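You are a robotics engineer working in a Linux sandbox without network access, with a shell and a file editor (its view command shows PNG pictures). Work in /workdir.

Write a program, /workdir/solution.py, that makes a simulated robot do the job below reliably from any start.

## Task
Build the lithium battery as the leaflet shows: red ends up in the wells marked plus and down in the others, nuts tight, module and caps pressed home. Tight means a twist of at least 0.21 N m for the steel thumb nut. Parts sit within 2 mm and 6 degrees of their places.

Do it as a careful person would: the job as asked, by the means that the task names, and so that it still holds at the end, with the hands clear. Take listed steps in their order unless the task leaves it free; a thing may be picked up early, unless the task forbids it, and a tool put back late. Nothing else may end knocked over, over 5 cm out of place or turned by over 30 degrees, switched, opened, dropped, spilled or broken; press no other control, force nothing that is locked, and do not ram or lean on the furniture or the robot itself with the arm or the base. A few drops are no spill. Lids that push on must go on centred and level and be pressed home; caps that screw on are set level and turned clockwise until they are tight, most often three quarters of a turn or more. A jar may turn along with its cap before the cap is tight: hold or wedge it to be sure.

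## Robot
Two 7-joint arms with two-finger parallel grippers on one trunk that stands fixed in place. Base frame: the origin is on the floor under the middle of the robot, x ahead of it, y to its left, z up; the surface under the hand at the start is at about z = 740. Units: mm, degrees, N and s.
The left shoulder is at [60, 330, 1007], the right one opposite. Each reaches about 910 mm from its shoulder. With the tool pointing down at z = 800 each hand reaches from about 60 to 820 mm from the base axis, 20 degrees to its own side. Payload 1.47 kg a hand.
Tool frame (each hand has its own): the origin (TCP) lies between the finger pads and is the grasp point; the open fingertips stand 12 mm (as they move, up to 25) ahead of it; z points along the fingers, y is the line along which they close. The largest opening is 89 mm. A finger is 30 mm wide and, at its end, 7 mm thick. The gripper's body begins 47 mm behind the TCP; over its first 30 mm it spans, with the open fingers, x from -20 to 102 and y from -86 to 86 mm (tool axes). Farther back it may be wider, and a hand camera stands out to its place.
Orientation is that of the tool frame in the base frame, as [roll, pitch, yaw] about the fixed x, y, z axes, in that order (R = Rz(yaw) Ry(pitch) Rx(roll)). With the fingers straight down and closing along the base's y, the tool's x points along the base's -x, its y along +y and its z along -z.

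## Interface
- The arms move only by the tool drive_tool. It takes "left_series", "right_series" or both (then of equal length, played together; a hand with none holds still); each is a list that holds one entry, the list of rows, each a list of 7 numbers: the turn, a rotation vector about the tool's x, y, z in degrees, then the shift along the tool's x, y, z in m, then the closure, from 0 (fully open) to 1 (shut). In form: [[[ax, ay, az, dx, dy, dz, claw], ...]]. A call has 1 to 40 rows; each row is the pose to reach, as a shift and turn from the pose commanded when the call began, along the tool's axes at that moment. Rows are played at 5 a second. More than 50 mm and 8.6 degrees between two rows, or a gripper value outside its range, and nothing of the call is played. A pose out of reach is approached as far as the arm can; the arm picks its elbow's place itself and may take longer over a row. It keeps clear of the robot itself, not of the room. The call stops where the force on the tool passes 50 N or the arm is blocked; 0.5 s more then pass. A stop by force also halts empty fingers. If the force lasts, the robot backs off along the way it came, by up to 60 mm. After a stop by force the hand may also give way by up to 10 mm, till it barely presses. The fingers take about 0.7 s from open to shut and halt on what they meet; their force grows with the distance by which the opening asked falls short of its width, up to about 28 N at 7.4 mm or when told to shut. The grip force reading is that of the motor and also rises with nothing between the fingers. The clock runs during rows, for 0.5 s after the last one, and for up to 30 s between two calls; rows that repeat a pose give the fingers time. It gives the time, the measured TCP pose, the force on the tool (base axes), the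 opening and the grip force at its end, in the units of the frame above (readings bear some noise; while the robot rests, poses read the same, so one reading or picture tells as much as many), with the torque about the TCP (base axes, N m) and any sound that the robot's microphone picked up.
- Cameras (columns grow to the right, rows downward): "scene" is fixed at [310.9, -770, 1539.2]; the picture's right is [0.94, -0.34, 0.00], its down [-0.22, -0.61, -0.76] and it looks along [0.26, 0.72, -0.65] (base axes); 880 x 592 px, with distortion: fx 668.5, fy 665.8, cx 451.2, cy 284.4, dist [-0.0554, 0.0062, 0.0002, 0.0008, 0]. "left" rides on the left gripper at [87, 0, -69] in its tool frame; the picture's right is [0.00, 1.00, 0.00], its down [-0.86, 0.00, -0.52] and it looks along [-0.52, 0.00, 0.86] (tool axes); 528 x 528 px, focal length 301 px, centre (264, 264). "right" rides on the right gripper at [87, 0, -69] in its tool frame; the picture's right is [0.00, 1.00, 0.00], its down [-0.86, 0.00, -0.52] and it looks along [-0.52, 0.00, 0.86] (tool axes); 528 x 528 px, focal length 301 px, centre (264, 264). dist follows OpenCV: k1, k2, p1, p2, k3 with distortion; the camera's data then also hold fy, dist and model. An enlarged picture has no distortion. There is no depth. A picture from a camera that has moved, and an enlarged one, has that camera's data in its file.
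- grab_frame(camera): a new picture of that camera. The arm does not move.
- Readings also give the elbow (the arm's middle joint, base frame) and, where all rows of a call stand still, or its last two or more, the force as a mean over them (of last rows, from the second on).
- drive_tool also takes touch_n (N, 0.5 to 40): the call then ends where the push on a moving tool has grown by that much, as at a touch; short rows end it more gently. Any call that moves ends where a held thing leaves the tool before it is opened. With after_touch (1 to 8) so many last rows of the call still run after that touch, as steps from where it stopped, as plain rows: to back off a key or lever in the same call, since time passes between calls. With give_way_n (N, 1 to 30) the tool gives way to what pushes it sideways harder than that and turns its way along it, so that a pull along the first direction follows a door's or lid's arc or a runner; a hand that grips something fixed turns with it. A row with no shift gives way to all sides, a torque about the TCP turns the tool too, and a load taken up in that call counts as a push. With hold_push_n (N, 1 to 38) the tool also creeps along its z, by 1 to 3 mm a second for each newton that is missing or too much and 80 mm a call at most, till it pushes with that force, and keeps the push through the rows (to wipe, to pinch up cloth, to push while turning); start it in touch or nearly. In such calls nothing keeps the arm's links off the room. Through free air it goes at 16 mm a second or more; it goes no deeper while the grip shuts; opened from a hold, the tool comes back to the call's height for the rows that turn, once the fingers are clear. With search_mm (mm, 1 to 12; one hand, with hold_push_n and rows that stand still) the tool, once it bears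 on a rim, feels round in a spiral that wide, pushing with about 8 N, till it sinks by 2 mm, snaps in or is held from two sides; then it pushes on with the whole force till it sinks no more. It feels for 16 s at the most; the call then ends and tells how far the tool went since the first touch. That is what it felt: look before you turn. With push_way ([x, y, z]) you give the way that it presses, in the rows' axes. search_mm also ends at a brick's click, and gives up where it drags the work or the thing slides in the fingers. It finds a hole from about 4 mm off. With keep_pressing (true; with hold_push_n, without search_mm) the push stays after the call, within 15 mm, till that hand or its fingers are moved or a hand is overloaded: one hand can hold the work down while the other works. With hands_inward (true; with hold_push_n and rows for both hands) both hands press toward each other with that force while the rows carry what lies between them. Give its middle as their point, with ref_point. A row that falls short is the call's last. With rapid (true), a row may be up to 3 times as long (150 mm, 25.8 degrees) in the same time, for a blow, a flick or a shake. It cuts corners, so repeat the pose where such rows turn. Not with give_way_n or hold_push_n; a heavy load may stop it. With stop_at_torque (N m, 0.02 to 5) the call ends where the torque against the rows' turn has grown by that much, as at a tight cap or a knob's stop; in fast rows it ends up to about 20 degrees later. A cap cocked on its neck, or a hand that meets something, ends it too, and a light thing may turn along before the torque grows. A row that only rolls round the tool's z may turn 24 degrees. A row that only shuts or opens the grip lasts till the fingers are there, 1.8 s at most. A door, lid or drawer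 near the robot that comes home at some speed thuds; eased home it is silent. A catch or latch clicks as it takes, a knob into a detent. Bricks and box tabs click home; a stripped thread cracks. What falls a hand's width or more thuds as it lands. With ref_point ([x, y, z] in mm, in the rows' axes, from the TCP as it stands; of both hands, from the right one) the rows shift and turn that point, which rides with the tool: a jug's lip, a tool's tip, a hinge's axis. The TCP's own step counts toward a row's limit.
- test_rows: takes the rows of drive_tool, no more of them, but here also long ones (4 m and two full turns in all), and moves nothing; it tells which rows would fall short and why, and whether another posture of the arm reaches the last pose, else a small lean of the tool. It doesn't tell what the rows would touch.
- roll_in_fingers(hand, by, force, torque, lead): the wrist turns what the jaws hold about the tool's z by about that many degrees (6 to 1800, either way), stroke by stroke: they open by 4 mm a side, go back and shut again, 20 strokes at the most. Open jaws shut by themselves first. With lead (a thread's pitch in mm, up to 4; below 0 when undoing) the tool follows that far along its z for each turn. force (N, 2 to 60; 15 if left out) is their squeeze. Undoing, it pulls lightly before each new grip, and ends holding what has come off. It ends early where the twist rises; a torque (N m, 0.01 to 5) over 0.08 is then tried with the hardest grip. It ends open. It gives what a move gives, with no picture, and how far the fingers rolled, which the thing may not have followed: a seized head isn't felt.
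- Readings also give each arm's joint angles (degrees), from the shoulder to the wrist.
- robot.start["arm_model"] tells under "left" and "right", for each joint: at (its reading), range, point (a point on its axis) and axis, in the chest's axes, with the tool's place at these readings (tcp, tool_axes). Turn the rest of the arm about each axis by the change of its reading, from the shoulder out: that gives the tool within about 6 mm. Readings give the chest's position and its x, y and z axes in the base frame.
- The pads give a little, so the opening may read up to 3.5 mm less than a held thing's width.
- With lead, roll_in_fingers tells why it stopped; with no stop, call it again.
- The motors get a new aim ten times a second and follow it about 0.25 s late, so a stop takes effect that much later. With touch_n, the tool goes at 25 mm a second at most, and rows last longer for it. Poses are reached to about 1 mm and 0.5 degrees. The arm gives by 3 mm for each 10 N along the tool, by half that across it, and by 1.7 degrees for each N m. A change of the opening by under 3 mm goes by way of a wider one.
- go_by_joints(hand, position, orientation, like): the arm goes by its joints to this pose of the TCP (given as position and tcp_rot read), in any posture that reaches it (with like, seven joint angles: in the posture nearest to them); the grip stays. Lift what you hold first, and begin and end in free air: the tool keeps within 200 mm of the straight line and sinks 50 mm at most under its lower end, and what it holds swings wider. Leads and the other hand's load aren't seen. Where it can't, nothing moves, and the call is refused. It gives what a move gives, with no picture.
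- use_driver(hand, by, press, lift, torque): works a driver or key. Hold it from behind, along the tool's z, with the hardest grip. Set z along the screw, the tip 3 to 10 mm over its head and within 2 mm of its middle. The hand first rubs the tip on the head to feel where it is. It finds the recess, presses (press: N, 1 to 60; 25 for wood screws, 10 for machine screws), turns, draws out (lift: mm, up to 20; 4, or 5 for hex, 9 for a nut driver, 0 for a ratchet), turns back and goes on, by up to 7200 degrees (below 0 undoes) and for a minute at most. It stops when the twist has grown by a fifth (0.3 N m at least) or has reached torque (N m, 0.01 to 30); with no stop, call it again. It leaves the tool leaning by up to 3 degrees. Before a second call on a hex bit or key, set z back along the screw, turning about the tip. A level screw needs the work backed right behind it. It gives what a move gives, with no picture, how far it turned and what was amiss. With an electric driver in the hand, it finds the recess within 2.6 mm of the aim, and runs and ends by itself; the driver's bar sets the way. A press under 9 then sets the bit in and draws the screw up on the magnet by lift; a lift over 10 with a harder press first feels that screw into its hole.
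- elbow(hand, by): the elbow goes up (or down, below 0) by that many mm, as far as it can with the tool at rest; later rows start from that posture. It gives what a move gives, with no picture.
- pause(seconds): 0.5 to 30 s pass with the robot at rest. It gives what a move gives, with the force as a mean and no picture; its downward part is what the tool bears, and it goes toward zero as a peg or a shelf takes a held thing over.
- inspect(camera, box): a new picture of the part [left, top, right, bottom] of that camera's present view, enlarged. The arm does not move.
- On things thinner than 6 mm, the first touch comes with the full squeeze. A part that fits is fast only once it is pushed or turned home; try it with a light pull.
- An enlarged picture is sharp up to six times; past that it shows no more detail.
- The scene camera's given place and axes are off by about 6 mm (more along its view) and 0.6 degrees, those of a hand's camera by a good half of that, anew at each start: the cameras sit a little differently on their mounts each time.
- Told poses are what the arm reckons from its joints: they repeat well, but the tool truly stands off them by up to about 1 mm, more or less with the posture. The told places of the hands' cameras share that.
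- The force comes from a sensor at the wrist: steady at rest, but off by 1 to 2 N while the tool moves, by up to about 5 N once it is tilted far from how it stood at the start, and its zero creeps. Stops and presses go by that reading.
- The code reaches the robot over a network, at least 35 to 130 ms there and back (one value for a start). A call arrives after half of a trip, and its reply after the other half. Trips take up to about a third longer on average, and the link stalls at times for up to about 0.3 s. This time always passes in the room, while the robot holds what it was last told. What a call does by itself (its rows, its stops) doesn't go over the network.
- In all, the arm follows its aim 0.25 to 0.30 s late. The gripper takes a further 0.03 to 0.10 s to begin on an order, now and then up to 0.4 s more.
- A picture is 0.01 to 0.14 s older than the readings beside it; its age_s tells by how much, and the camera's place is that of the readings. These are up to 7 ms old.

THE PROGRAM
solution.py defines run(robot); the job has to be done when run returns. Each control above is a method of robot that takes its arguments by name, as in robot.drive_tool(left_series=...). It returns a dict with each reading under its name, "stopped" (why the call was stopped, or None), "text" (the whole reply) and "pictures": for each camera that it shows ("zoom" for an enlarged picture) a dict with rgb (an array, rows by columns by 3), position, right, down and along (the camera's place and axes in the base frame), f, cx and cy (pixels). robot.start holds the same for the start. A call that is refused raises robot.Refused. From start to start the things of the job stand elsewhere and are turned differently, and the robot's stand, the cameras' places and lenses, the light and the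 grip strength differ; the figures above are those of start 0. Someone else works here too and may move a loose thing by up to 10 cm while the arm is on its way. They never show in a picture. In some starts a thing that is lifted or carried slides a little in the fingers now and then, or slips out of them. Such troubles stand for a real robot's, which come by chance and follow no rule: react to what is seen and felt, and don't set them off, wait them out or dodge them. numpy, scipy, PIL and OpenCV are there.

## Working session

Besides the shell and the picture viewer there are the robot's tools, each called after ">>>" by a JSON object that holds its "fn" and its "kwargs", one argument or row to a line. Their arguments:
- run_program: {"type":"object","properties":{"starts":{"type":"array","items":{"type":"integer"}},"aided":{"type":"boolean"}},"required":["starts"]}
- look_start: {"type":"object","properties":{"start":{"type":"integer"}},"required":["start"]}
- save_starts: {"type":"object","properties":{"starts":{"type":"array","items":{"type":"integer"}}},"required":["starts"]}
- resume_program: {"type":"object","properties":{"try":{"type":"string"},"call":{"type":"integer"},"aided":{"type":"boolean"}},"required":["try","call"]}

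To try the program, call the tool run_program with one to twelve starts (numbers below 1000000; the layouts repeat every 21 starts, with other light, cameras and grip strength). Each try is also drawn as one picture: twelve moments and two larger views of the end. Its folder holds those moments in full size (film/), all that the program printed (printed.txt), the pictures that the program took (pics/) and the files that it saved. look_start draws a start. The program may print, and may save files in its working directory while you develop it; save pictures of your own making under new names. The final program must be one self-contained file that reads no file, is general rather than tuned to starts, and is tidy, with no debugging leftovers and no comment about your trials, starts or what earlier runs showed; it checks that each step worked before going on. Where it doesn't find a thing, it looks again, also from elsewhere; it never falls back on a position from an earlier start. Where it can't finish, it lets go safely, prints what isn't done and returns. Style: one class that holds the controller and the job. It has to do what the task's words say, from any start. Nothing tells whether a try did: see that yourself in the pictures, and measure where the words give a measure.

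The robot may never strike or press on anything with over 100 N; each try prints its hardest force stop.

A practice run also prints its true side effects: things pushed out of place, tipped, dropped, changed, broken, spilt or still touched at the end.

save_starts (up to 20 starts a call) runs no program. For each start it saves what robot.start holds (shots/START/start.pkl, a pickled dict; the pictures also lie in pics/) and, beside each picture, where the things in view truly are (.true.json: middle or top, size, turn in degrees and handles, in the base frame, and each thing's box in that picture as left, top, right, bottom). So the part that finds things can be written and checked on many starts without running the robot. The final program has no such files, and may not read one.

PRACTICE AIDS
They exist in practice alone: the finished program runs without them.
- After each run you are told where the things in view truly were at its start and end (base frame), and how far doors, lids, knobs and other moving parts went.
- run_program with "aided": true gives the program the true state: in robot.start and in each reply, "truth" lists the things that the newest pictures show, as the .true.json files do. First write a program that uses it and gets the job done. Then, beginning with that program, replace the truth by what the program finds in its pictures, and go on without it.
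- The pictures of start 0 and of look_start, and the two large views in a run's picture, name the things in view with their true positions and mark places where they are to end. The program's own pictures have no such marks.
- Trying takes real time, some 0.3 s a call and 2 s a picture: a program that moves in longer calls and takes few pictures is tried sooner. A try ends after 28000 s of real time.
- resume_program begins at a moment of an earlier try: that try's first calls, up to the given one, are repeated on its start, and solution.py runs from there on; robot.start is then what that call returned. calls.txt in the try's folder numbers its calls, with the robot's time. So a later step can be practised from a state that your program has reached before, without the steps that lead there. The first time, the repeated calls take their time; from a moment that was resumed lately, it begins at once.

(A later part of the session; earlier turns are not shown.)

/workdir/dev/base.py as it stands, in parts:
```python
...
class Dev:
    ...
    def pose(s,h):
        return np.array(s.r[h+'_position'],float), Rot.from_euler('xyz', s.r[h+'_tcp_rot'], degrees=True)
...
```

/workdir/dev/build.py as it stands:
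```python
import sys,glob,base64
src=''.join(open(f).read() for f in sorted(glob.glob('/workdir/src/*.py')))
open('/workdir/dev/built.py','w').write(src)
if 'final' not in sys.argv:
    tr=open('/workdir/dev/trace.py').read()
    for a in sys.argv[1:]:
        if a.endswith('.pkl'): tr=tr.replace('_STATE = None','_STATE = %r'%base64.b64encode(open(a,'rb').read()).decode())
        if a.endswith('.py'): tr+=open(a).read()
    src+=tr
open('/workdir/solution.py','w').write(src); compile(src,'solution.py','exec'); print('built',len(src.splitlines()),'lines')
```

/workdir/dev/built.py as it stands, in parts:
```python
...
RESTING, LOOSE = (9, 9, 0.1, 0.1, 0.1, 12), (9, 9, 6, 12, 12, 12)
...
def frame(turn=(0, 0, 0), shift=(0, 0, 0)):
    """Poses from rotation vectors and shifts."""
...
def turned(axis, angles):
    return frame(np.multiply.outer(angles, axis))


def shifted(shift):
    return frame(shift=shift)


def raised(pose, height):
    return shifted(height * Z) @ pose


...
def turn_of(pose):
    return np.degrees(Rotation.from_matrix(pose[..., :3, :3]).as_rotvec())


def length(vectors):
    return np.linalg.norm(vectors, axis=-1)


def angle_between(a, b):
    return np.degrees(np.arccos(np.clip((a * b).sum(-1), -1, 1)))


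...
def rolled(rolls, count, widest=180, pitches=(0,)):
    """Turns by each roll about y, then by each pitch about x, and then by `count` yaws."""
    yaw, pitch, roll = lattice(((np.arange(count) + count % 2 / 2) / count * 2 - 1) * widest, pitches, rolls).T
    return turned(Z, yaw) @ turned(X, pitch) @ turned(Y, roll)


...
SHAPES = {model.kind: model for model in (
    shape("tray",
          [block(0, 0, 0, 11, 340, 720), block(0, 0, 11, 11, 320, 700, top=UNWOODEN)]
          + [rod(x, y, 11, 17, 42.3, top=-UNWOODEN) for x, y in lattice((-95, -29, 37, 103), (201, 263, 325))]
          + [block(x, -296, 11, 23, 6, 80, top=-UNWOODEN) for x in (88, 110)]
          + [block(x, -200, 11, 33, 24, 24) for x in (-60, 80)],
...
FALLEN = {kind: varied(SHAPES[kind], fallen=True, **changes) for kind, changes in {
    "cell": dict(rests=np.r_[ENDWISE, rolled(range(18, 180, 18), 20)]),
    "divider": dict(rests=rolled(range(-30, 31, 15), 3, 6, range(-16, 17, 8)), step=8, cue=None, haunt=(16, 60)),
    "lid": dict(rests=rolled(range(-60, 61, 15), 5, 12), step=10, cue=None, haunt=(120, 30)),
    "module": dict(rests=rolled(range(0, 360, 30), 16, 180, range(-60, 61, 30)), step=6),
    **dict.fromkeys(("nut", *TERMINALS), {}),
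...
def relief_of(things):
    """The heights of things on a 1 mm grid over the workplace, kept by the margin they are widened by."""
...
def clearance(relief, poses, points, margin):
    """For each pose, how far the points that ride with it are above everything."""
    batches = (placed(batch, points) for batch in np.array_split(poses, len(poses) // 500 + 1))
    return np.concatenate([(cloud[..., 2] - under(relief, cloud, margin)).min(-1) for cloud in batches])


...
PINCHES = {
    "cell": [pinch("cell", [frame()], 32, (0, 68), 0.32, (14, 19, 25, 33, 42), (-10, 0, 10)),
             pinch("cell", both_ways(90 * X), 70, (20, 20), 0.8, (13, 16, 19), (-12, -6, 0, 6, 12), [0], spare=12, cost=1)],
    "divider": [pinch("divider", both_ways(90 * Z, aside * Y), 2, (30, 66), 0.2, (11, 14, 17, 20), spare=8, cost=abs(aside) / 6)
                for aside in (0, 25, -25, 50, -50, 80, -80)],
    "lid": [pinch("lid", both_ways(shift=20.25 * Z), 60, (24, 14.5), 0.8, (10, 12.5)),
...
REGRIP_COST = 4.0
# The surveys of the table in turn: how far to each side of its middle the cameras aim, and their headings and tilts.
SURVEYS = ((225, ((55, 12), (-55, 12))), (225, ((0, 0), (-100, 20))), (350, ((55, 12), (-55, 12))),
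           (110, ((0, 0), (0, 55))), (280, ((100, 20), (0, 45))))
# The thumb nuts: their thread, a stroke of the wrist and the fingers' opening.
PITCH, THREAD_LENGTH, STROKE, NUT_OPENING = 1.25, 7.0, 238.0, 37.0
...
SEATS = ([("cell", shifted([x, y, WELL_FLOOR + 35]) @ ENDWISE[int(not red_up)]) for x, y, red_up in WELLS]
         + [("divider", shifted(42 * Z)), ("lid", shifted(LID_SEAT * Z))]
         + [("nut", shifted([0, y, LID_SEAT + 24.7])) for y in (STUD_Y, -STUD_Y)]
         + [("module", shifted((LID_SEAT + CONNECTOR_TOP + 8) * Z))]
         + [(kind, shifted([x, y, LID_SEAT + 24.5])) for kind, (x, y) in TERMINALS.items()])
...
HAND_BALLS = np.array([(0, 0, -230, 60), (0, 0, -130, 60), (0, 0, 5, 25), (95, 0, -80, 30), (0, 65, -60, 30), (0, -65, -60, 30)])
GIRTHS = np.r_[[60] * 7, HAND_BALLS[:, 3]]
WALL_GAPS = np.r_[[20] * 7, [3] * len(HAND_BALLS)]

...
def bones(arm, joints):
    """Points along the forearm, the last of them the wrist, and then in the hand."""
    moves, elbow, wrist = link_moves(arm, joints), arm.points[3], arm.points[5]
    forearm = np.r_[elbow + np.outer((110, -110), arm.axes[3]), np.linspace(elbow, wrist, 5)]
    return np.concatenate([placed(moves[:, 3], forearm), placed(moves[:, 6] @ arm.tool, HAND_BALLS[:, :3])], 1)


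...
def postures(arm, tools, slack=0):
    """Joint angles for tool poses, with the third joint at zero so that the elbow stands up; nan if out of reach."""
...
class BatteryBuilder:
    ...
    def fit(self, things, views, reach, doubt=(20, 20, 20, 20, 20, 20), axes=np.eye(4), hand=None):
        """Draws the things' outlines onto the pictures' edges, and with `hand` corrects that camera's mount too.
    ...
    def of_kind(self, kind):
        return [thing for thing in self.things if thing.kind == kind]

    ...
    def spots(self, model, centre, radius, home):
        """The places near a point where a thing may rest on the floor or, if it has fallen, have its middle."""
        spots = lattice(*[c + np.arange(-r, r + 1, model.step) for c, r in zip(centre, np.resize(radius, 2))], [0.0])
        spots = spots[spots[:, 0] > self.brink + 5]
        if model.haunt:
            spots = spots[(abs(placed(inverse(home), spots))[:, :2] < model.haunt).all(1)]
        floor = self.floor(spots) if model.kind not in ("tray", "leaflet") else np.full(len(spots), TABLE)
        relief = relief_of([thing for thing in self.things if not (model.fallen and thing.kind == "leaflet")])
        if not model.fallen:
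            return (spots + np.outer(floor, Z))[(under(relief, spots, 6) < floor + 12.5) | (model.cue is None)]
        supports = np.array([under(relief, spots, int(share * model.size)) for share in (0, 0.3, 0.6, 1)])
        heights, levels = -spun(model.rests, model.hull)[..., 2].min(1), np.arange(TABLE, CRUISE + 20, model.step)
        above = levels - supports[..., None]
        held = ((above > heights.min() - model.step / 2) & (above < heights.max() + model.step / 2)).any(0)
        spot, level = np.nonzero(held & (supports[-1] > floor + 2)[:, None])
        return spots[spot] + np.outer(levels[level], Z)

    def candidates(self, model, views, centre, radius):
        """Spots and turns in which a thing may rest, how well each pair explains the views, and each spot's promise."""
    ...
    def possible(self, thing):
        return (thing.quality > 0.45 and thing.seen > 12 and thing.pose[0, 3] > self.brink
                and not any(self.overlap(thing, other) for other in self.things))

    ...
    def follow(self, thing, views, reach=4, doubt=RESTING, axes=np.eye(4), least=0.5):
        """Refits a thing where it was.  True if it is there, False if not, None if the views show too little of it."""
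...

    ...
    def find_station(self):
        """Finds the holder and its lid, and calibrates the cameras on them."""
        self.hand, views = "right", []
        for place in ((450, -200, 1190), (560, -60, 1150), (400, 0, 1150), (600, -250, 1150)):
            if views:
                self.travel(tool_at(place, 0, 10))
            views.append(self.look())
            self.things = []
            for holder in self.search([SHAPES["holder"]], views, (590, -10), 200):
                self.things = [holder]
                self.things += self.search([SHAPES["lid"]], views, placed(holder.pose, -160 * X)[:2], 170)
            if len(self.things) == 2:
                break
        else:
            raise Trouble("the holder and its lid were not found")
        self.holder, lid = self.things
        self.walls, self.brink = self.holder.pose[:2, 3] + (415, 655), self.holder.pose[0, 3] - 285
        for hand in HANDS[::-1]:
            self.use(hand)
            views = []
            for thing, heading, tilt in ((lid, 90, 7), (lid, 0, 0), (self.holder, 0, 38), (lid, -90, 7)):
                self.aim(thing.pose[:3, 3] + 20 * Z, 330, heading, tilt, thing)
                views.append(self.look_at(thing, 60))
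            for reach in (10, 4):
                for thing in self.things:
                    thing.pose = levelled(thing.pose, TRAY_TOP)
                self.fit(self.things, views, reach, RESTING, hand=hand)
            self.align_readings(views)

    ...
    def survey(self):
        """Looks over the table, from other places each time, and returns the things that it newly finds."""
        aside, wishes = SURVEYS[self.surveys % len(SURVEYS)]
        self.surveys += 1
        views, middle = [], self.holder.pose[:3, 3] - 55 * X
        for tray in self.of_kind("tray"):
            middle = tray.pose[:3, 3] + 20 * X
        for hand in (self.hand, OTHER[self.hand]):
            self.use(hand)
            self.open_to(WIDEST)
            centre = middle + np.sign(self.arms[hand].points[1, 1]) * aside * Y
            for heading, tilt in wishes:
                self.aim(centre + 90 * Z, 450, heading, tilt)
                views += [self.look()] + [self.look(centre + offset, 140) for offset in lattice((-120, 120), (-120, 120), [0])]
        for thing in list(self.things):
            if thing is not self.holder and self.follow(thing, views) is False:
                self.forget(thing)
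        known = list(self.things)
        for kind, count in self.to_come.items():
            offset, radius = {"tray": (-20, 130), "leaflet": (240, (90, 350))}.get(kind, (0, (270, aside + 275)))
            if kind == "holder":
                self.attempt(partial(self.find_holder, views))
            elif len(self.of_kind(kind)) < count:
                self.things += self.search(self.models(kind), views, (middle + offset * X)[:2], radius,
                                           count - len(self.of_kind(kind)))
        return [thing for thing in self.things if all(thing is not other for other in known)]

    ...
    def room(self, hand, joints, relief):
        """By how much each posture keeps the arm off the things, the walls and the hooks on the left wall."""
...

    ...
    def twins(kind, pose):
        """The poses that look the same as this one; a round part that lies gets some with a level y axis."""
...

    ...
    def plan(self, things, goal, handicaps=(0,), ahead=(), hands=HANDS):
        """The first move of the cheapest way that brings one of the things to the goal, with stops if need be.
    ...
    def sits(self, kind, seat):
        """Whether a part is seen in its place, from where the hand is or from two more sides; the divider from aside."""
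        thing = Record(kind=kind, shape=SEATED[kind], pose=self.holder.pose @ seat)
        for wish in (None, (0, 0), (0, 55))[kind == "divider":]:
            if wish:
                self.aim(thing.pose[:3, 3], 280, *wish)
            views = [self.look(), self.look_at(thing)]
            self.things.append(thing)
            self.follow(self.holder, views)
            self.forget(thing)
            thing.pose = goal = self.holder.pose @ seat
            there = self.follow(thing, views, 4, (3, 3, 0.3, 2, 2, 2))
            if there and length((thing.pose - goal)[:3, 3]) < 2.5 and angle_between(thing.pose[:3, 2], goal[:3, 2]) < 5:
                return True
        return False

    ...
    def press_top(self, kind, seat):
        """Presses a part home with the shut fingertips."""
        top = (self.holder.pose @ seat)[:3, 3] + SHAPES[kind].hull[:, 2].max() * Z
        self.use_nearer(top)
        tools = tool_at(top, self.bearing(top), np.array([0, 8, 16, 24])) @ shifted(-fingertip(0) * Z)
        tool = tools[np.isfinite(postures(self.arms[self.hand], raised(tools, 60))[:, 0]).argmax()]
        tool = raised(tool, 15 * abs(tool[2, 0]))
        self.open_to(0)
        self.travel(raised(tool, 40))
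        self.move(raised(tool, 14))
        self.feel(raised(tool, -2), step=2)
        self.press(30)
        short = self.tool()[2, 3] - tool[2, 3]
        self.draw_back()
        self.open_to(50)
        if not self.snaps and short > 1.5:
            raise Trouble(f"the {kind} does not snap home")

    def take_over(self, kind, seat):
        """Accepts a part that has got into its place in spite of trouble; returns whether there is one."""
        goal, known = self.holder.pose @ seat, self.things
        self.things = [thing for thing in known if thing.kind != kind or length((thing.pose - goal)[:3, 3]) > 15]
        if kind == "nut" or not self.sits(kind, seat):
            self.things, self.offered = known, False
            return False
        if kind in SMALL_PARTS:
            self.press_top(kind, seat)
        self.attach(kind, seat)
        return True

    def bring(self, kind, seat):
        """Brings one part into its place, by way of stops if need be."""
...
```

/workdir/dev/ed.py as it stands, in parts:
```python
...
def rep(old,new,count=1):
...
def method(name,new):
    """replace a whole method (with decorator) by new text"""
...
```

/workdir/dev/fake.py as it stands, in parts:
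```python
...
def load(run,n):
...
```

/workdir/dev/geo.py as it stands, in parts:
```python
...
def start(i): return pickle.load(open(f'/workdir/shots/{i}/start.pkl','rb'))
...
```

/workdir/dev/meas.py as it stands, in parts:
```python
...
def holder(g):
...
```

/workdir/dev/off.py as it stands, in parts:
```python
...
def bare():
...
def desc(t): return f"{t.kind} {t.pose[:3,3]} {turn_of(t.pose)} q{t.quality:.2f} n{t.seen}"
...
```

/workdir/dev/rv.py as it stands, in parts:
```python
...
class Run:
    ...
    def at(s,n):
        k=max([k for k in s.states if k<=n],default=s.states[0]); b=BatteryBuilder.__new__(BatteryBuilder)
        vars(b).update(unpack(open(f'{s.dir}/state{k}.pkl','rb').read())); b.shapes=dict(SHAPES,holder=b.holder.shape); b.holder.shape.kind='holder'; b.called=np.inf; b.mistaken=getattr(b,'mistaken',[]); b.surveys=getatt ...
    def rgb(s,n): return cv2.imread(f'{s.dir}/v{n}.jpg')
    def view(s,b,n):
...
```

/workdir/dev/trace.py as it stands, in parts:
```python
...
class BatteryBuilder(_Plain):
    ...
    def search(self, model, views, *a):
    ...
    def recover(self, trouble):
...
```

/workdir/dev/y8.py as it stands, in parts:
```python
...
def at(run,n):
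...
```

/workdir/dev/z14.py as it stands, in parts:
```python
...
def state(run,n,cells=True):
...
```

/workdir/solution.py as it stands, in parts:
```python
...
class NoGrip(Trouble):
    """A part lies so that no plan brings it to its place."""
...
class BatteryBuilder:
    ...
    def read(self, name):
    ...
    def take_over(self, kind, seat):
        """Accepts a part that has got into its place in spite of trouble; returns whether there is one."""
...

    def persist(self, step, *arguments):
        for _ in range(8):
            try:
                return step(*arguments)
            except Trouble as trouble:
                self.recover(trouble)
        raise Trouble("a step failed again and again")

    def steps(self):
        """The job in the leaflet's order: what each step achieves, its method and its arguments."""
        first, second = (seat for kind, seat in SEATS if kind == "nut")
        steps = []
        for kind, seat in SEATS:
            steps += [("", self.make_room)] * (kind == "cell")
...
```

View /workdir/view/a.png

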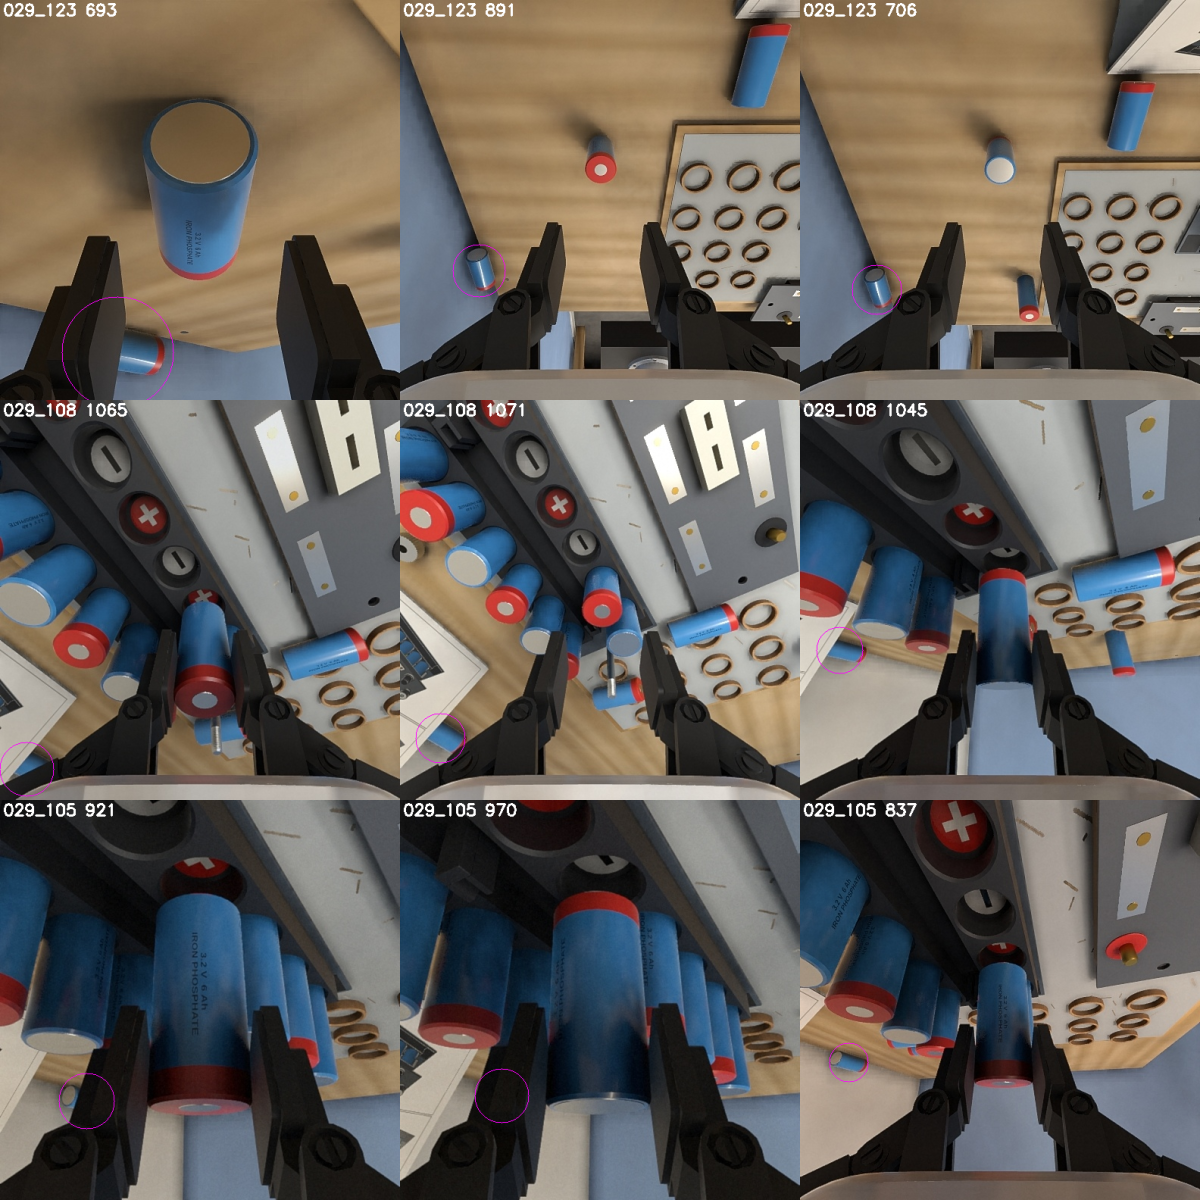

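```bash
cd /workdir; awk '/DROP black cap/{p=1} p' runs/029_start115/trace.txt | grep "search black" | head -5 | cut -c1-170; grep -h -B2 -A1 "hold_push_n': 30" runs/02[3-9]_start*/trace.txt | cut -c1-170 | head -24; grep -h "follow red cap True q0.5" -B8 runs/027_start187/trace.txt | cut -c1-170
```

```text
    search black cap* v[747, 748, 749] 19.1s: [ 452.4 -236.9  761. ] t0 q1.00 n151
    search black cap v[781, 784] 0.5s: [ 453.1 -237.6  763.5] t0 q1.00 n64
    search black cap* v[781, 784] 0.0s: 
    search black cap+ v[781, 784] 0.6s: [ 453.1 -237.6  763.5] t0 q1.00 n64
    search black cap v[894, 897] 0.6s: [ 451.2 -238.2  760.6] t180 q1.00 n91
  #809 t1572 r drive1 [686.5 -88.5 905. ] g0.0 F[1.  1.  1.5] Mz-0.03   
  #810 t1574 r drive9 [686.  -88.3 889.8] g0.0 F[-0.5  0.6  3.7] Mz-0.03 {'touch_n': 4}  heard: snap
  #811 t1577 r drive6 [685.8 -88.7 888.5] g0.0 F[-14.8  -5.5  29.7] Mz-0.02 {'hold_push_n': 30}  
  #812 t1578 r drive1 [685.6 -88.8 888.5] g0.0 F[-3.1 -0.3 17.5] Mz-0.03   
--
  #730 t1278 r drive1 [535.3 -89.7 904.4] g0.0 F[ 0.3 -0.3  0.7] Mz0.01   
  #731 t1280 r drive9 [535.4 -89.9 890.3] g0.0 F[ 0.4 -0.4  1.2] Mz0.01 {'touch_n': 4} STOP stopped in row 9 (right hand): the force on the to 
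  #732 t1282 r drive6 [535.2 -89.  888.7] g0.0 F[-12.8  -6.8  31.3] Mz0.01 {'hold_push_n': 30}  heard: snap
  #733 t1283 r drive1 [534.9 -89.  888.8] g0.0 F[-0.8 -0.2 12.5] Mz0.00   
    LOAD red cap q[0.8  0.56 0.06] d[ 0. -0.  0.] r[-0.  -0.1  0. ] v[805, 806]
    follow holder True q0.97 n285 d[ 0.5 -0.2 -0.1] r[ 0.1 -0.   0. ] at [635.6 -38.5 750.9] v[805, 806]
  #807 t1451 r drive10 [ 604.1 -136.6  875.7] g19.9 F[0.  0.3 0.3] Mz-0.01 {'touch_n': 4} STOP stopped in row 10 (right hand): the force on the t 
  #808 t1453 r drive6 [ 604.4 -136.7  873.5] g19.9 F[-7.1 -2.6 14.3] Mz-0.04 {'hold_push_n': 15}  heard: snap
  #809 t1454 r drive1 [ 604.1 -136.8  873.5] g19.9 F[ 0.1 -0.3  7. ] Mz-0.03   
  #810 t1455 r drive1 [ 603.9 -136.8  873.3] g30.0 F[ 0.2  0.6 -0.5] Mz-0.01   
  #811 t1456 r drive2 [ 601.4 -136.7  913.1] g30.0 F[ 0.3  0.3 -0.8] Mz0.00   
    follow holder True q0.97 n306 d[-0.   0.3 -0.1] r[ 0. -0. -0.] at [635.6 -38.2 750.9] v[813, 814]
    follow red cap True q0.51 n64 d[-0.1  0.  -0. ] r[0.1 0.  0. ] at [ 602.6 -136.5  846.2] v[813, 814]
```

```bash
cd /workdir/dev; cat > e47.py <<'E'
from ed import *
rep('''            there = self.follow(thing, views, 4, (3, 3, 0.3, 2, 2, 2))
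''','''            there = self.follow(thing, views, 4, (3, 3, 0.3, 2, 2, 2), least=0.72 if kind == "divider" else 0.5)
''')
rep('''        if not self.snaps and short > 1.5:''','''        if not self.snaps and not -3 < short < 1.5:''')
rep('''        if kind == "nut" or not self.sits(kind, seat):
            self.things, self.offered = known, False
            return False
''','''        if kind == "nut" or len(self.of_kind(kind)) == self.to_come[kind] or not self.sits(kind, seat):
            self.things = known
            return False
''')
rep('''self.holder.pose[:2, 3] + (415, 655)''','''self.holder.pose[:2, 3] + (415, 665)''')
rep('''WALL_GAPS = np.r_[[20] * 7,''','''WALL_GAPS = np.r_[[30] * 7,''')
rep('''        spots = spots[spots[:, 0] > self.brink + 5]
''','''        spots = spots[(spots[:, 0] > self.brink + 5) & (spots[:, :2] < self.walls).all(1)]
''')
rep('''        for kind, count in self.to_come.items():
            offset, radius = {"tray": (-20, 130), "leaflet": (240, (90, 350))}.get(kind, (0, (270, aside + 275)))
''','''        for kind, count in self.to_come.items():
            offset, radius = {"tray": (-20, 130), "leaflet": (240, (90, 350))}.get(kind, (0, extent))
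''')
rep('''        aside, wishes = SURVEYS[''','''        aside, extent, wishes = SURVEYS[''')
rep('''# The surveys of the table in turn: how far to each side of its middle the cameras aim, and their headings and tilts.
SURVEYS = ((225, ((55, 12), (-55, 12))), (225, ((0, 0), (-100, 20))), (350, ((55, 12), (-55, 12))),
           (110, ((0, 0), (0, 55))), (280, ((100, 20), (0, 45))))
''','''# The surveys of the table in turn: how far to each side of its middle the cameras aim, how far from there in x and y
# parts are looked for, and the cameras' headings and tilts.
SURVEYS = ((225, (270, 500), ((55, 12), (-55, 12))), (225, (270, 500), ((0, 0), (-100, 20))),
           (350, (440, 690), ((55, 12), (-55, 12))), (110, (270, 385), ((0, 0), (0, 55))),
           (280, (440, 690), ((100, 20), (0, 45))))
''')
rep('''"lid": dict(rests=rolled(range(-60, 61, 15), 5, 12)''','''"lid": dict(rests=rolled(range(-75, 76, 15), 5, 12)''')
E
python3 e47.py; cd ..; python3 dev/build.py; grep -n "offered" src/*.py; sed -n 1,40p dev/z10.py; sed -i 's/b.holder.pose\[1,3\]+655/b.holder.pose[1,3]+665/' dev/rv.py; cat dev/off.py | head -30
```

```text
built 1975 lines
src/b_core.py:14:        self.load, self.holder, self.offered = None, None, False
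src/g_job.py:290:        tool, self.offered = self.holder.pose @ seat @ inverse(self.load.pose), True
src/g_job.py:334:        self.offered = False
src/g_job.py:413:        if self.offered and self.take_over(kind, seat):
from t11 import *
from z7 import why
def after_cells(l):
    b=ready(l); b.walls=b.holder.pose[:2,3]+(415,655); b.things=[t for t in b.things if t.kind!='cell']
    for k,s in SEATS[:12]: b.attach(k,s)
    b.surveys=1; return b
class D(C):
    def take(s,m,*a):
        s._w=m.way.width; T=m.start@m.grip; s.out.append(f' [{m.hand[0]} w{m.way.width:.0f} at{m.grip[:3,3].round()} lean{angle_between(T[:3,2],-Z):.0f}]'); s.robot.gap[m.hand]=m.way.opening; super().take(m,*a)
    def go(s,j,tool=None):
        super().go(j,tool)
        if s.load and s.load.way.width>45 or s.load and abs(s.load.pose[0,3])>40: s.out.append(f' J{j.round()}')
    def come_down(s,tool,overshoot=0,target=None): super().come_down(tool,overshoot,target); return 0
if __name__=='__main__':
  rng=np.random.default_rng(1)
  for l in map(int,sys.argv[1:]):
    for case in range(5):
        b=after_cells(l); b.__class__=D; t=b.of_kind('divider')[0]; t.examined=True; rel=b.relief_without(t)
        if case==4: t.pose=b.holder.pose@inverse(shifted([536.27,-89.77,751]))@pickle.load(open('/tmp/div174.pkl','rb'))
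        else:
          for _ in range(3000):
            P=shifted(b.holder.pose[:3,3]*(1,1,0)+(rng.uniform(-200,130),rng.uniform(-330,250),0))@turned(Z,rng.uniform(0,360))@turned(Y,90); pts=placed(P,t.shape.hull); f=b.floor(pts)
            if np.ptp(f)==0 and (under(rel,pts,2)<=f[0]+1).all(): break
          else: print('no place'); continue
          t.pose=raised(P,f[0]+1)
        s=f'{l} {(t.pose-b.holder.pose)[:3,3].round()} {t.pose[:2,1].round(1)}'; t0=time.time()
        try: b.bring('divider',dict(SEATS)['divider']); s+=' OK'
        except Trouble as e: s+=f' !!{e}'
        print(s,''.join(b.out),f'room {b.worst:.0f} {time.time()-t0:.0f}s',flush=True)
"""offline harness"""
import sys; sys.path.insert(0,'/workdir/dev')
from ds import *
import time
src=''.join(open(f).read() for f in sorted(glob.glob('/workdir/src/*.py')))
open('/workdir/dev/built.py','w').write(src)
from built import *
def toolof(d):
    p,r=d['tcp'][d['hand']]; F=np.eye(4); F[:3,:3]=Rotation.from_euler('xyz',r,degrees=True).as_matrix(); F[:3,3]=p; return F
def bare():
    b=BatteryBuilder.__new__(BatteryBuilder); b.mount={h:np.eye(4) for h in HANDS}; b.things=[]; b.seated=[]; b.brink=-np.inf; b.shapes=dict(SHAPES); b.called=np.inf; b.mistaken=getattr(b,'mistaken',[]); b.surveys=getattr(b,'surveys',1); return b
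def mk(b,d,gap=88.8):
    v=b.make_view(d,d['hand'],toolof(d),gap); v.name=d['name']; return v
def thing(kind,pose): return Record(kind=kind,shape=SHAPES[kind],pose=pose)
def show(b,v,things,gamma=.7):
    im=(255*(np.clip(np.nan_to_num(np.exp(v.image)-10,nan=90),0,255)/255)**gamma).astype('B')[:,:,::-1].copy()
    for t in things:
        m=b.unhidden(t,v,b.things)
        if not m.any(): continue
        P,O,off,st,px=b.match_edges(t,v,.8,m)
        uv=b.pixels(v,placed(inverse(b.camera(v)),P)); ok=st*(abs(off)<.45+1.2*px)>.5
        for u,o in zip(uv,ok): cv2.circle(im,tuple((u*16).astype(int).tolist()),20,(0,255,0) if o else (255,0,255),-1,cv2.LINE_AA,4)
    return im
def desc(t): return f"{t.kind} {t.pose[:3,3]} {turn_of(t.pose)} q{t.quality:.2f} n{t.seen}"
def rigid(F): return np.r_[F[:3,3],turn_of(F)]
```

```bash
cd /workdir/dev; grep -n "^survey\|== recover" ../runs/029_start123/trace.txt | head -24 | tr '\n' ';'; grep "search cell\* v\[.*,.*,.*\] [1-9][0-9]" ../runs/029_start123/trace.txt | cut -c1-100
cat > z20.py <<'E'
from y8 import *
for run,n in (('029_125',400),('029_112',461)):
    b=at(run,n); b.things=[t for t in b.things if t.kind not in('divider','lid')]; b.to_come['divider']=0; t0=time.time(); b.surveys=1; new=b.survey()
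    print(run,[ (desc(t),(t.pose-b.holder.pose)[:3,3].round(),t.pose[:3,2].round(2)) for t in new],f'{time.time()-t0:.0f}s',flush=True)
    for t in b.of_kind('lid'):
        pickle.dump(t.pose,open(f'/tmp/lid{run}.pkl','wb'))
        try: m=b.plan([t],b.holder.pose@dict(SEATS)['lid']); print(m.hand,m.way.width,m.final,m.cost,angle_between((m.start@m.grip)[:3,2],-Z),m.end[:3,3].round())
        except Trouble as e: print(e)
E
cat > z21.py <<'E'
from y8 import *
b=at('029_123',734); b.surveys=int(sys.argv[1]); b.queue=[k for k in sorted(b.r.views) if k>=int(sys.argv[2])]; t0=time.time(); new=b.survey(); print([desc(t) for t in new],f'{time.time()-t0:.0f}s')
E
timeout 400 python3 z20.py
```

```text
31:survey 1 {} MB 288;88:== recover call 137 t249 done 0 MB288;98:survey 2 {} MB 369;146:== recover call 219 t374 done 0 MB369;156:survey 3 {} MB 369;222:== recover call 323 t534 done 0 MB369;233:survey 4 {} MB 369;286:== recover call 413 t675 done 0 MB369;298:survey 5 {} MB 369;364:== recover call 520 t839 done 0 MB369;374:survey 6 {'cell': -1} MB 369;382:survey 7 {'cell': -1} MB 369;390:survey 8 {} MB 369;474:== recover call 734 t1231 done 0 MB369;485:survey 9 {'cell': -1} MB 369;501:survey 10 {'cell': -1} MB 369;509:survey 11 {'cell': -1} MB 369;567:== recover call 923 t1583 done 0 MB369;577:survey 12 {} MB 369;604:survey 13 {} MB 369;625:survey 14 {'cell': -1} MB 369;    search cell* v[142, 143, 144] 17.1s: [698.5  92.8 775. ] t0 q0.81 n439
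    search cell* v[224, 225, 226] 22.2s: [745.7 147.3 756.2] t90 q0.92 n209
    search cell* v[328, 329, 330] 22.7s: [484.1 173.7 785.3] t179 q0.74 n650*
    search cell* v[418, 419, 420] 18.5s: [553.9 243.  769.9] t83 q0.82 n453*
    search cell* v[525, 526, 527] 33.2s: 
    search cell* v[564, 565, 566] 32.5s: 
    search cell* v[600, 601, 602] 27.4s: [631.5 340.8 773.6] t100 q0.53 n508*
    search cell* v[739, 740, 741] 42.8s: [524.4 342.2 774.9] t90 q0.81 n345*
    search cell* v[787, 788, 789] 31.3s: 
    search cell* v[823, 824, 825] 33.4s: 
    search cell* v[928, 929, 930] 31.5s: [736.7 386.6 756.2] t90 q0.84 n372; [483.1 212.  785.8] t18
    search cell* v[982, 983, 984] 25.5s: [ 631.2 -318.9  772.2] t99 q0.47 n436*
    search cell* v[1030, 1031, 1032] 40.3s: 
029_125 [('lid [535.19  32.91 744.83] [  0.7  -81.45  -4.19] q0.50 n178', array([-101.,  -28.,   -6.]), array([-0.99,  0.04,  0.15]))] 63s
no way was found to bring the lid to its place
029_112 [('lid [596.82 -98.66 747.39] [ -1.33 -83.26   1.61] q0.50 n177', array([-90.,  -9.,  -4.]), array([-0.99, -0.  ,  0.12]))] 65s
no way was found to bring the lid to its place
```

```bash
cd /workdir/dev; cat > z22.py <<'E'
from y8 import *
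ims=[]
for run,n,mid in (('029_125',400,(552,64,802)),('029_112',461,(608,-90,802))):
    b=at(run,n); b.things=[t for t in b.things if t.kind not in('divider','lid')]; views=[b.r.view(b,k) for k in b.queue[:20]]
    best=[]
    for roll in (-65,-72,-80,-88):
        t=Record(kind='lid',shape=FALLEN['lid'],pose=shifted(mid)@turned(Y,roll)@shifted(-14*Z),examined=True); b.fit([t],views,10,LOOSE); best.append(t)
    t=max(best,key=lambda t:t.merit); print([desc(t) for t in best],b.possible(t)); b.things.append(t); pickle.dump(t.pose,open(f'/tmp/lid{run}.pkl','wb'))
    try: m=b.plan([t],b.holder.pose@dict(SEATS)['lid']); print(m.hand,m.way.width,m.final,m.cost,angle_between((m.start@m.grip)[:3,2],-Z),m.end[:3,3].round())
    except Trouble as e: print(e)
E
(timeout 300 python3 z22.py &  timeout 300 python3 z21.py 2 600; wait)
```

```text
['lid [564.94  64.58 793.56] [ -1.59 -53.72  -2.75] q0.75 n1546', 'lid [561.47  59.25 792.47] [ -1.53 -65.38  -2.38] q0.34 n1453', 'lid [560.92  66.74 797.84] [  0.24 -82.16   1.33] q0.30 n338', 'lid [562.33  70.21 799.95] [ -1.92 -86.19   2.21] q0.36 n353'] True
right 60 True 4.349522822038112 53.735773072262 [636.  61. 822.]
['lid [621.5  -89.86 793.39] [ -0.2  -54.56  -0.65] q0.75 n1281', 'lid [621.51 -89.84 793.42] [ -0.17 -54.58  -0.66] q0.76 n1282', 'lid [616.47 -90.29 805.68] [ -0.09 -77.3   -0.3 ] q0.35 n974', 'lid [618.86 -87.91 800.34] [ -3.29 -91.91   5.23] q0.30 n285'] True
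left 60 False 12.279048679681948 47.08221279441691 [736. 361. 740.]
['cell [445.66 400.35 775.01] [-0.   -0.01 -3.57] q0.77 n450', 'cell [745.78 147.22 756.15] [-118.99   16.19  119.  ] q0.91 n217'] 19s
```

```bash
cd /workdir/dev; sed -i "s/at('029_123',734)/at('029_123',520)/" z21.py; cat > z23.py <<'E'
from y8 import *
for run,n in (('029_125',400),('029_112',461)):
    b=at(run,n); b.things=[t for t in b.things if t.kind not in('divider','lid')]; views=[b.r.view(b,k) for k in b.queue[:20]]
    P=pickle.load(open(f'/tmp/lid{run}.pkl','rb')); M=FALLEN['lid']
    spots,turns,scores,promise=b.candidates(M,views,(b.holder.pose[:3,3]-55*X)[:2],(270,500))
    d=length(spots-P[:3,3]); near=np.flatnonzero(d<12); print(len(spots),len(turns),'nearest',d.min().round(1),'score near',scores[near].max().round(3) if len(near) else None)
    for i in np.argsort(-promise)[:8]: print('  ',(spots[i]-b.holder.pose[:3,3]).round(),turn_of(turns[scores[i].argmax()]).round(),promise[i].round(3))
    pickle.dump((spots,turns,scores,promise),open(f'/tmp/cand{run}.pkl','wb'))
E
(timeout 300 python3 z23.py &  timeout 300 python3 z21.py 2 600; wait)
```

```text
1840 55 nearest 6.2 score near 0.405
   [-5.  0. 39.] [ 1. 30. -5.] 0.478
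   [-5. 10. 19.] [ 1. 15. -5.] 0.472
   [ 5. 10. 29.] [ 0. 15. -0.] 0.468
   [-5. 10. 49.] [ 1. 30. -5.] 0.466
   [-5. 10. 29.] [ 1. 30. -5.] 0.465
   [ 5.  0. 59.] [ 0.  0. -0.] 0.462
   [ 5. 10. 39.] [ 0.  0. -0.] 0.458
   [ 5. 10. 49.] [ 0. 15. -0.] 0.457
1842 55 nearest 3.6 score near 0.367
   [ 5. 10. 29.] [-0. 15. -0.] 0.507
   [ 5. 10. 19.] [-0. 15. -0.] 0.488
   [ 5. 10.  9.] [-0.  0. -0.] 0.485
   [ 5. 10. 39.] [-0.  0. -0.] 0.485
   [ 5.  0. 49.] [-0. 15. -0.] 0.483
   [ 5. 20. 29.] [-0.  0. -0.] 0.478
   [5. 0. 9.] [-0. 15. -0.] 0.478
   [ 5.  0. 39.] [-0. 15. -0.] 0.478
['cell [443.94 665.09 756.15] [-125.82    3.16  125.82] q0.73 n210'] 25s
```

```bash
cd /workdir/dev; cat > e48.py <<'E'
from ed import *
rep('for share in (0, 0.3, 0.6, 1)]','for share in (0.065, 0.3, 0.6, 1)]')
rep('''        spot, level = np.nonzero(held & (supports[-1] > floor + 2)[:, None])''','''        spot, level = np.nonzero(held & (above[0] > -model.step) & (supports[-1] > floor + 2)[:, None])''')
E
python3 e48.py; cat > z24.py <<'E'
from z14 import *
b=state('029_123',520,cells=False); b.things=[t for t in b.things if t.kind!='cell']
for P in (shifted((443.9,664.5,756.1))@frame((-125.8,3.2,125.8)), shifted((600,664.5,756.1))@turned(Y,90), shifted((750,664,756.1))@turned(Y,-90),shifted((520,645,756.1))@turned(X,90)):
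  for k in (0,1):
    b=state('029_123',520,cells=False); b.things=[t for t in b.things if t.kind!='cell']
    t=Record(kind='cell',shape=SHAPES['cell'],pose=P,examined=True); b.things.append(t); t0=time.time(); s=f'{P[:3,3]} {k}'
    try: b.bring('cell',SEATS[10+k][1]); s+=' OK'
    except Trouble as e: s+=f' !!{e}'
    print(s,''.join(b.out),f'room {b.worst:.0f} {time.time()-t0:.0f}s',flush=True)
E
(timeout 400 python3 z20.py &  timeout 400 python3 z24.py 2>&1 | cut -c1-330; wait)
```

```text
029_125 [] 59s
029_112 [('lid [621.48 -89.82 793.22] [ -0.17 -54.51  -0.65] q0.76 n1282', array([-65.,  -1.,  42.]), array([-0.81,  0.01,  0.58]))] 57s
left 60 False 12.275829587049163 47.007295612248946 [737. 361. 740.]
[443.9 664.5 756.1] 0 !!no hand can get at the cell  room 999 38s
[443.9 664.5 756.1] 1 !!no hand can get at the cell  room 999 38s
[600.  664.5 756.1] 0 !!no hand can get at the cell  room 999 41s
[600.  664.5 756.1] 1 !!no hand can get at the cell  room 999 37s
[750.  664.  756.1] 0 !!no hand can get at the cell  room 999 39s
[750.  664.  756.1] 1 !!no hand can get at the cell  room 999 42s
[520.  645.  756.1] 0 OK  l15/15> [l w32 at[17.  0. 12.] lean15] l60/30 [l w32 at[ 14.   0. -25.] lean60] room 15 11s
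[520.  645.  756.1] 1 OK  l61/30h0.9 [l w32 at[-17.   0.  36.] lean61] room 36 1s
```

```bash
cd /workdir/dev; cat > e49.py <<'E'
from ed import *
rep('(415, 665)','(415, 655)')
rep('''WALL_GAPS = np.r_[[30] * 7, [3] * len(HAND_BALLS)]''','''# How far each stays within the table's edges at the walls; the fingertips may use the slit between table and wall.
WALL_GAPS = np.r_[[20] * 7, 3, 3, -10, 3, 3, 3]''')
rep('(spots[:, :2] < self.walls).all(1)','(spots[:, :2] < self.walls + 5).all(1)')
E
python3 e49.py; sed -i 's/b.holder.pose\[1,3\]+665/b.holder.pose[1,3]+655/' rv.py; python3 -c "import off"; (timeout 300 python3 z21.py 2 600 &  timeout 400 python3 z24.py 2>&1 | cut -c1-330; wait)
```

```text
['cell [443.94 665.09 756.15] [-125.82    3.16  125.82] q0.73 n210'] 26s
[443.9 664.5 756.1] 0 !!no hand can get at the cell  room 999 37s
[443.9 664.5 756.1] 1 !!no hand can get at the cell  room 999 38s
[600.  664.5 756.1] 0 !!no hand can get at the cell  room 999 45s
[600.  664.5 756.1] 1 !!no hand can get at the cell  room 999 38s
[750.  664.  756.1] 0 !!no hand can get at the cell  room 999 36s
[750.  664.  756.1] 1 !!no hand can get at the cell  room 999 42s
[520.  645.  756.1] 0 OK  l15/15> [l w32 at[17.  0. 12.] lean15] l60/30 [l w32 at[ 14.   0. -25.] lean60] room 5 13s
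[520.  645.  756.1] 1 OK  l61/30h0.9 [l w32 at[-17.   0.  36.] lean61] room 39 2s
```

```bash
cd /workdir/dev; cat > z25.py <<'E'
from z14 import *
b=state('029_123',520,cells=False); b.things=[t for t in b.things if t.kind!='cell']; rel=relief_of(b.things); arm=b.arms['left']; print(b.walls)
P=shifted((443.9,664.5,756.1))@frame((-125.8,3.2,125.8)); way=PINCHES['cell'][1]; T=(b.twins('cell',P)[:,None]@way.grips).reshape(-1,4,4); T=T[T[:,2,2]<-.36]
T=T[(clearance(rel,T,way.points.tips,2)>1.5)&(clearance(rel,T,way.points.front,5)>3)&(clearance(rel,T,way.points.back,10)>5)]; J=postures(arm,T); ok=np.isfinite(J+postures(arm,raised(T,145)))[:,0]; print(len(T),ok.sum()); T,J=T[ok],J[ok]
pts=bones(arm,J); ahead,aside=np.moveaxis(b.walls-pts[...,:2],-1,0)-GIRTHS-WALL_GAPS; m=aside-np.interp(ahead,(925,980),(0,95))
for i in np.argsort(-m.min(1))[:5]: print(T[i,:3,3].round(),T[i,:3,2].round(2),J[i].round(),m[i].round(),b.room('left',postures(arm,raised(T[i:i+1],145)),rel).round())
E
timeout 60 python3 z25.py
```

```text
[999.06 667.41]
150 99
[443. 652. 766.] [ 0.03  0.5  -0.87] [-37.  21.   0. 130. -71.  24. -64.] [ 77. 253. 165. 130.  96.  61.  27.  68.  18.  -2. 105.   9.  16.] [-2.]
[444. 657. 769.] [ 0.03  0.5  -0.87] [-37.  21.   0. 130. -70.  24. -65.] [ 76. 252. 164. 129.  93.  58.  23.  62.  12.  -7. 100.   4.  11.] [-7.]
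[444. 658. 767.] [ 0.03  0.5  -0.87] [-37.  22.   0. 130. -71.  24. -65.] [ 75. 250. 162. 127.  92.  56.  21.  61.  11.  -9.  98.   3.   9.] [-8.]
[443. 649. 768.] [ 0.01  0.26 -0.97] [ -38.   21.    0.  130.  -31.   22. -103.] [ 76. 248. 162. 125.  89.  52.  16.  15. -11.   2.  98.  -2.   4.] [-11.]
[443. 650. 765.] [ 0.01  0.26 -0.97] [ -39.   21.    0.  130.  -31.   22. -103.] [ 74. 246. 160. 124.  87.  51.  14.  14. -12.   2.  97.  -3.   4.] [-12.]
```

```bash
cd /workdir/dev; cat > e50.py <<'E'
from ed import *
rep('3, 3, -10, 3, 3, 3]','3, 3, -14, 3, 3, 3]')
method('persist','''
    def persist(self, step, *arguments):
        """Does a step, and again after any trouble, till the troubles become too many or repeat themselves."""
        troubles = Counter()
        while True:
            try:
                return step(*arguments)
            except Trouble as trouble:
                troubles[str(trouble)] += 1
                if troubles[str(trouble)] == 5 or sum(troubles.values()) == 10:
                    raise
                self.recover(trouble)
''')
E
python3 e50.py; python3 -c "import off"; sed -i 's/^for P in (shifted((443.9,664.5,756.1))@frame((-125.8,3.2,125.8)).*/for P in (shifted((443.9,664.5,756.1))@frame((-125.8,3.2,125.8)),):/; s/for k in (0,1)/for k in (1,)/' z24.py; cat > z26.py <<'E'
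from y8 import *
b=at('029_125',387); b.seated=SEATS[:12]; b=at('029_125',344); b.queue=[386,387,386,387]; seat=dict(SEATS)['divider']; print('empty',b.take_over('divider',seat))
b=at('029_125',344); b.things.append(Record(kind='divider',shape=SHAPES['divider'],pose=shifted((573,-110,769)))); b.queue=[]; print('known elsewhere',b.take_over('divider',seat))
import re
tr=open(Run('029_118').dir+'/trace.txt').read(); m=re.search(r'follow divider True q1.00 n106.*v\[(\d+), (\d+)\]',tr); b=at('029_118',int(m[1])); b.things=[t for t in b.things if t.kind!='divider']; b.queue=[int(m[1]),int(m[2])]*2; print('seated',b.take_over('divider',seat))
b=bare(); b.recover=lambda t:print('rec',t)
def f(): raise NoGrip('x')
try: b.persist(f)
except Trouble as e: print('gave up',e)
E
(timeout 60 python3 z26.py &  timeout 60 python3 z24.py 2>&1 | cut -c1-330; wait); grep -n "def persist" -A14 trace.py | head -30; cd ..; python3 dev/build.py; rm -rf dev/src_030; cp -r src dev/src_030; tail -5 solution.py | cut -c1-150
```

```text
empty False
known elsewhere False
seated True
rec x
rec x
rec x
rec x
gave up x
[443.9 664.5 756.1] 1 OK  l30/0w70h2.2> [l w70 at[ 6. 15. -0.] lean30] l60/30 [l w32 at[-14.   0.  25.] lean60] room 2 10s
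15:        def persistent_id(s, o):
16-            if id(o) in names: return names[id(o)]
17-            for k, ways in PINCHES.items() if isinstance(o, Record) else ():
18-                for i, w in enumerate(ways):
19-                    if w is o: return (k, i)
20-    import io; f = io.BytesIO(); P(f).dump(d); return _zl.compress(f.getvalue())
21-def _unpack(data):
22-    import io
23-    class U(_pk.Unpickler):
24:        def persistent_load(s, k): return SHAPES[k] if isinstance(k, str) else PINCHES[k[0]][k[1]]
25-    return U(io.BytesIO(_zl.decompress(data))).load()
26-_Plain = BatteryBuilder
27-class BatteryBuilder(_Plain):
28-    def __init__(self, robot):
29-        self._fits = open('fits.pkl', 'wb'); self._recovering = False
30-        if _STATE:
31-            vars(self).update(_unpack(_b64.b64decode(_STATE))); self.robot, self.readings = robot, dict(robot.start)
32-            self.holder.shape.kind = 'holder'; self._resumed = True; self._np = 0; self.called = time.monotonic(); self.offered = getattr(self, 'offered', False); self.mistaken = getattr(self, 'mistaken', [])
33-            self._recovering = False; self.holder.shape.fallen = False; self.walls = np.array([self.brink + 700, self.holder.pose[1, 3] + 655]); self.seated = getattr(self, 'seated', SEATS[:19 - sum(self.to_come[k] for k in FALLEN)])
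34-            self.to_come = {k: self.to_come[k] for k in COUNTS}; [vars(t.shape).update(haunt=getattr(t.shape,'haunt',None),core=getattr(t.shape,'core',t.shape.hull*.7)) for t in self.things]
35-            for t in self.things: t.examined = getattr(t, 'examined', False); t.shape.fallen = getattr(t.shape, 'fallen', False)
36-        else:
37-            self._n = 0; self._np = 0; self._resumed = False; super().__init__(robot)
38-    def call(self, control, aim=None, may_stop=False, **a):
--
75:    def persist(self, step, *a):
76-        if step.__name__ not in ('make_room', 'find_parts'): self.save(f"{step.__name__} {a[0] if a and isinstance(a[0], str) else ''}")
77-        return super().persist(step, *a)
78-    def gauge_nut(self, seat):
79-        r = super().gauge_nut(seat); _log(f"GAUGE {r[0]} gap {r[1]:.2f}"); return r
built 1980 lines
        r = super().survey(); _log('survey', self.surveys, {k: len(self.of_kind(k)) - n for k, n in self.to_come.items() if len(self.of_kind(k)) != n}
    def build(self):
        try: super().build()
        except BaseException: _tb.print_exc(file=_LOG); print('CRASH', _tb.format_exc()[-300:])
        self.save('end')
```

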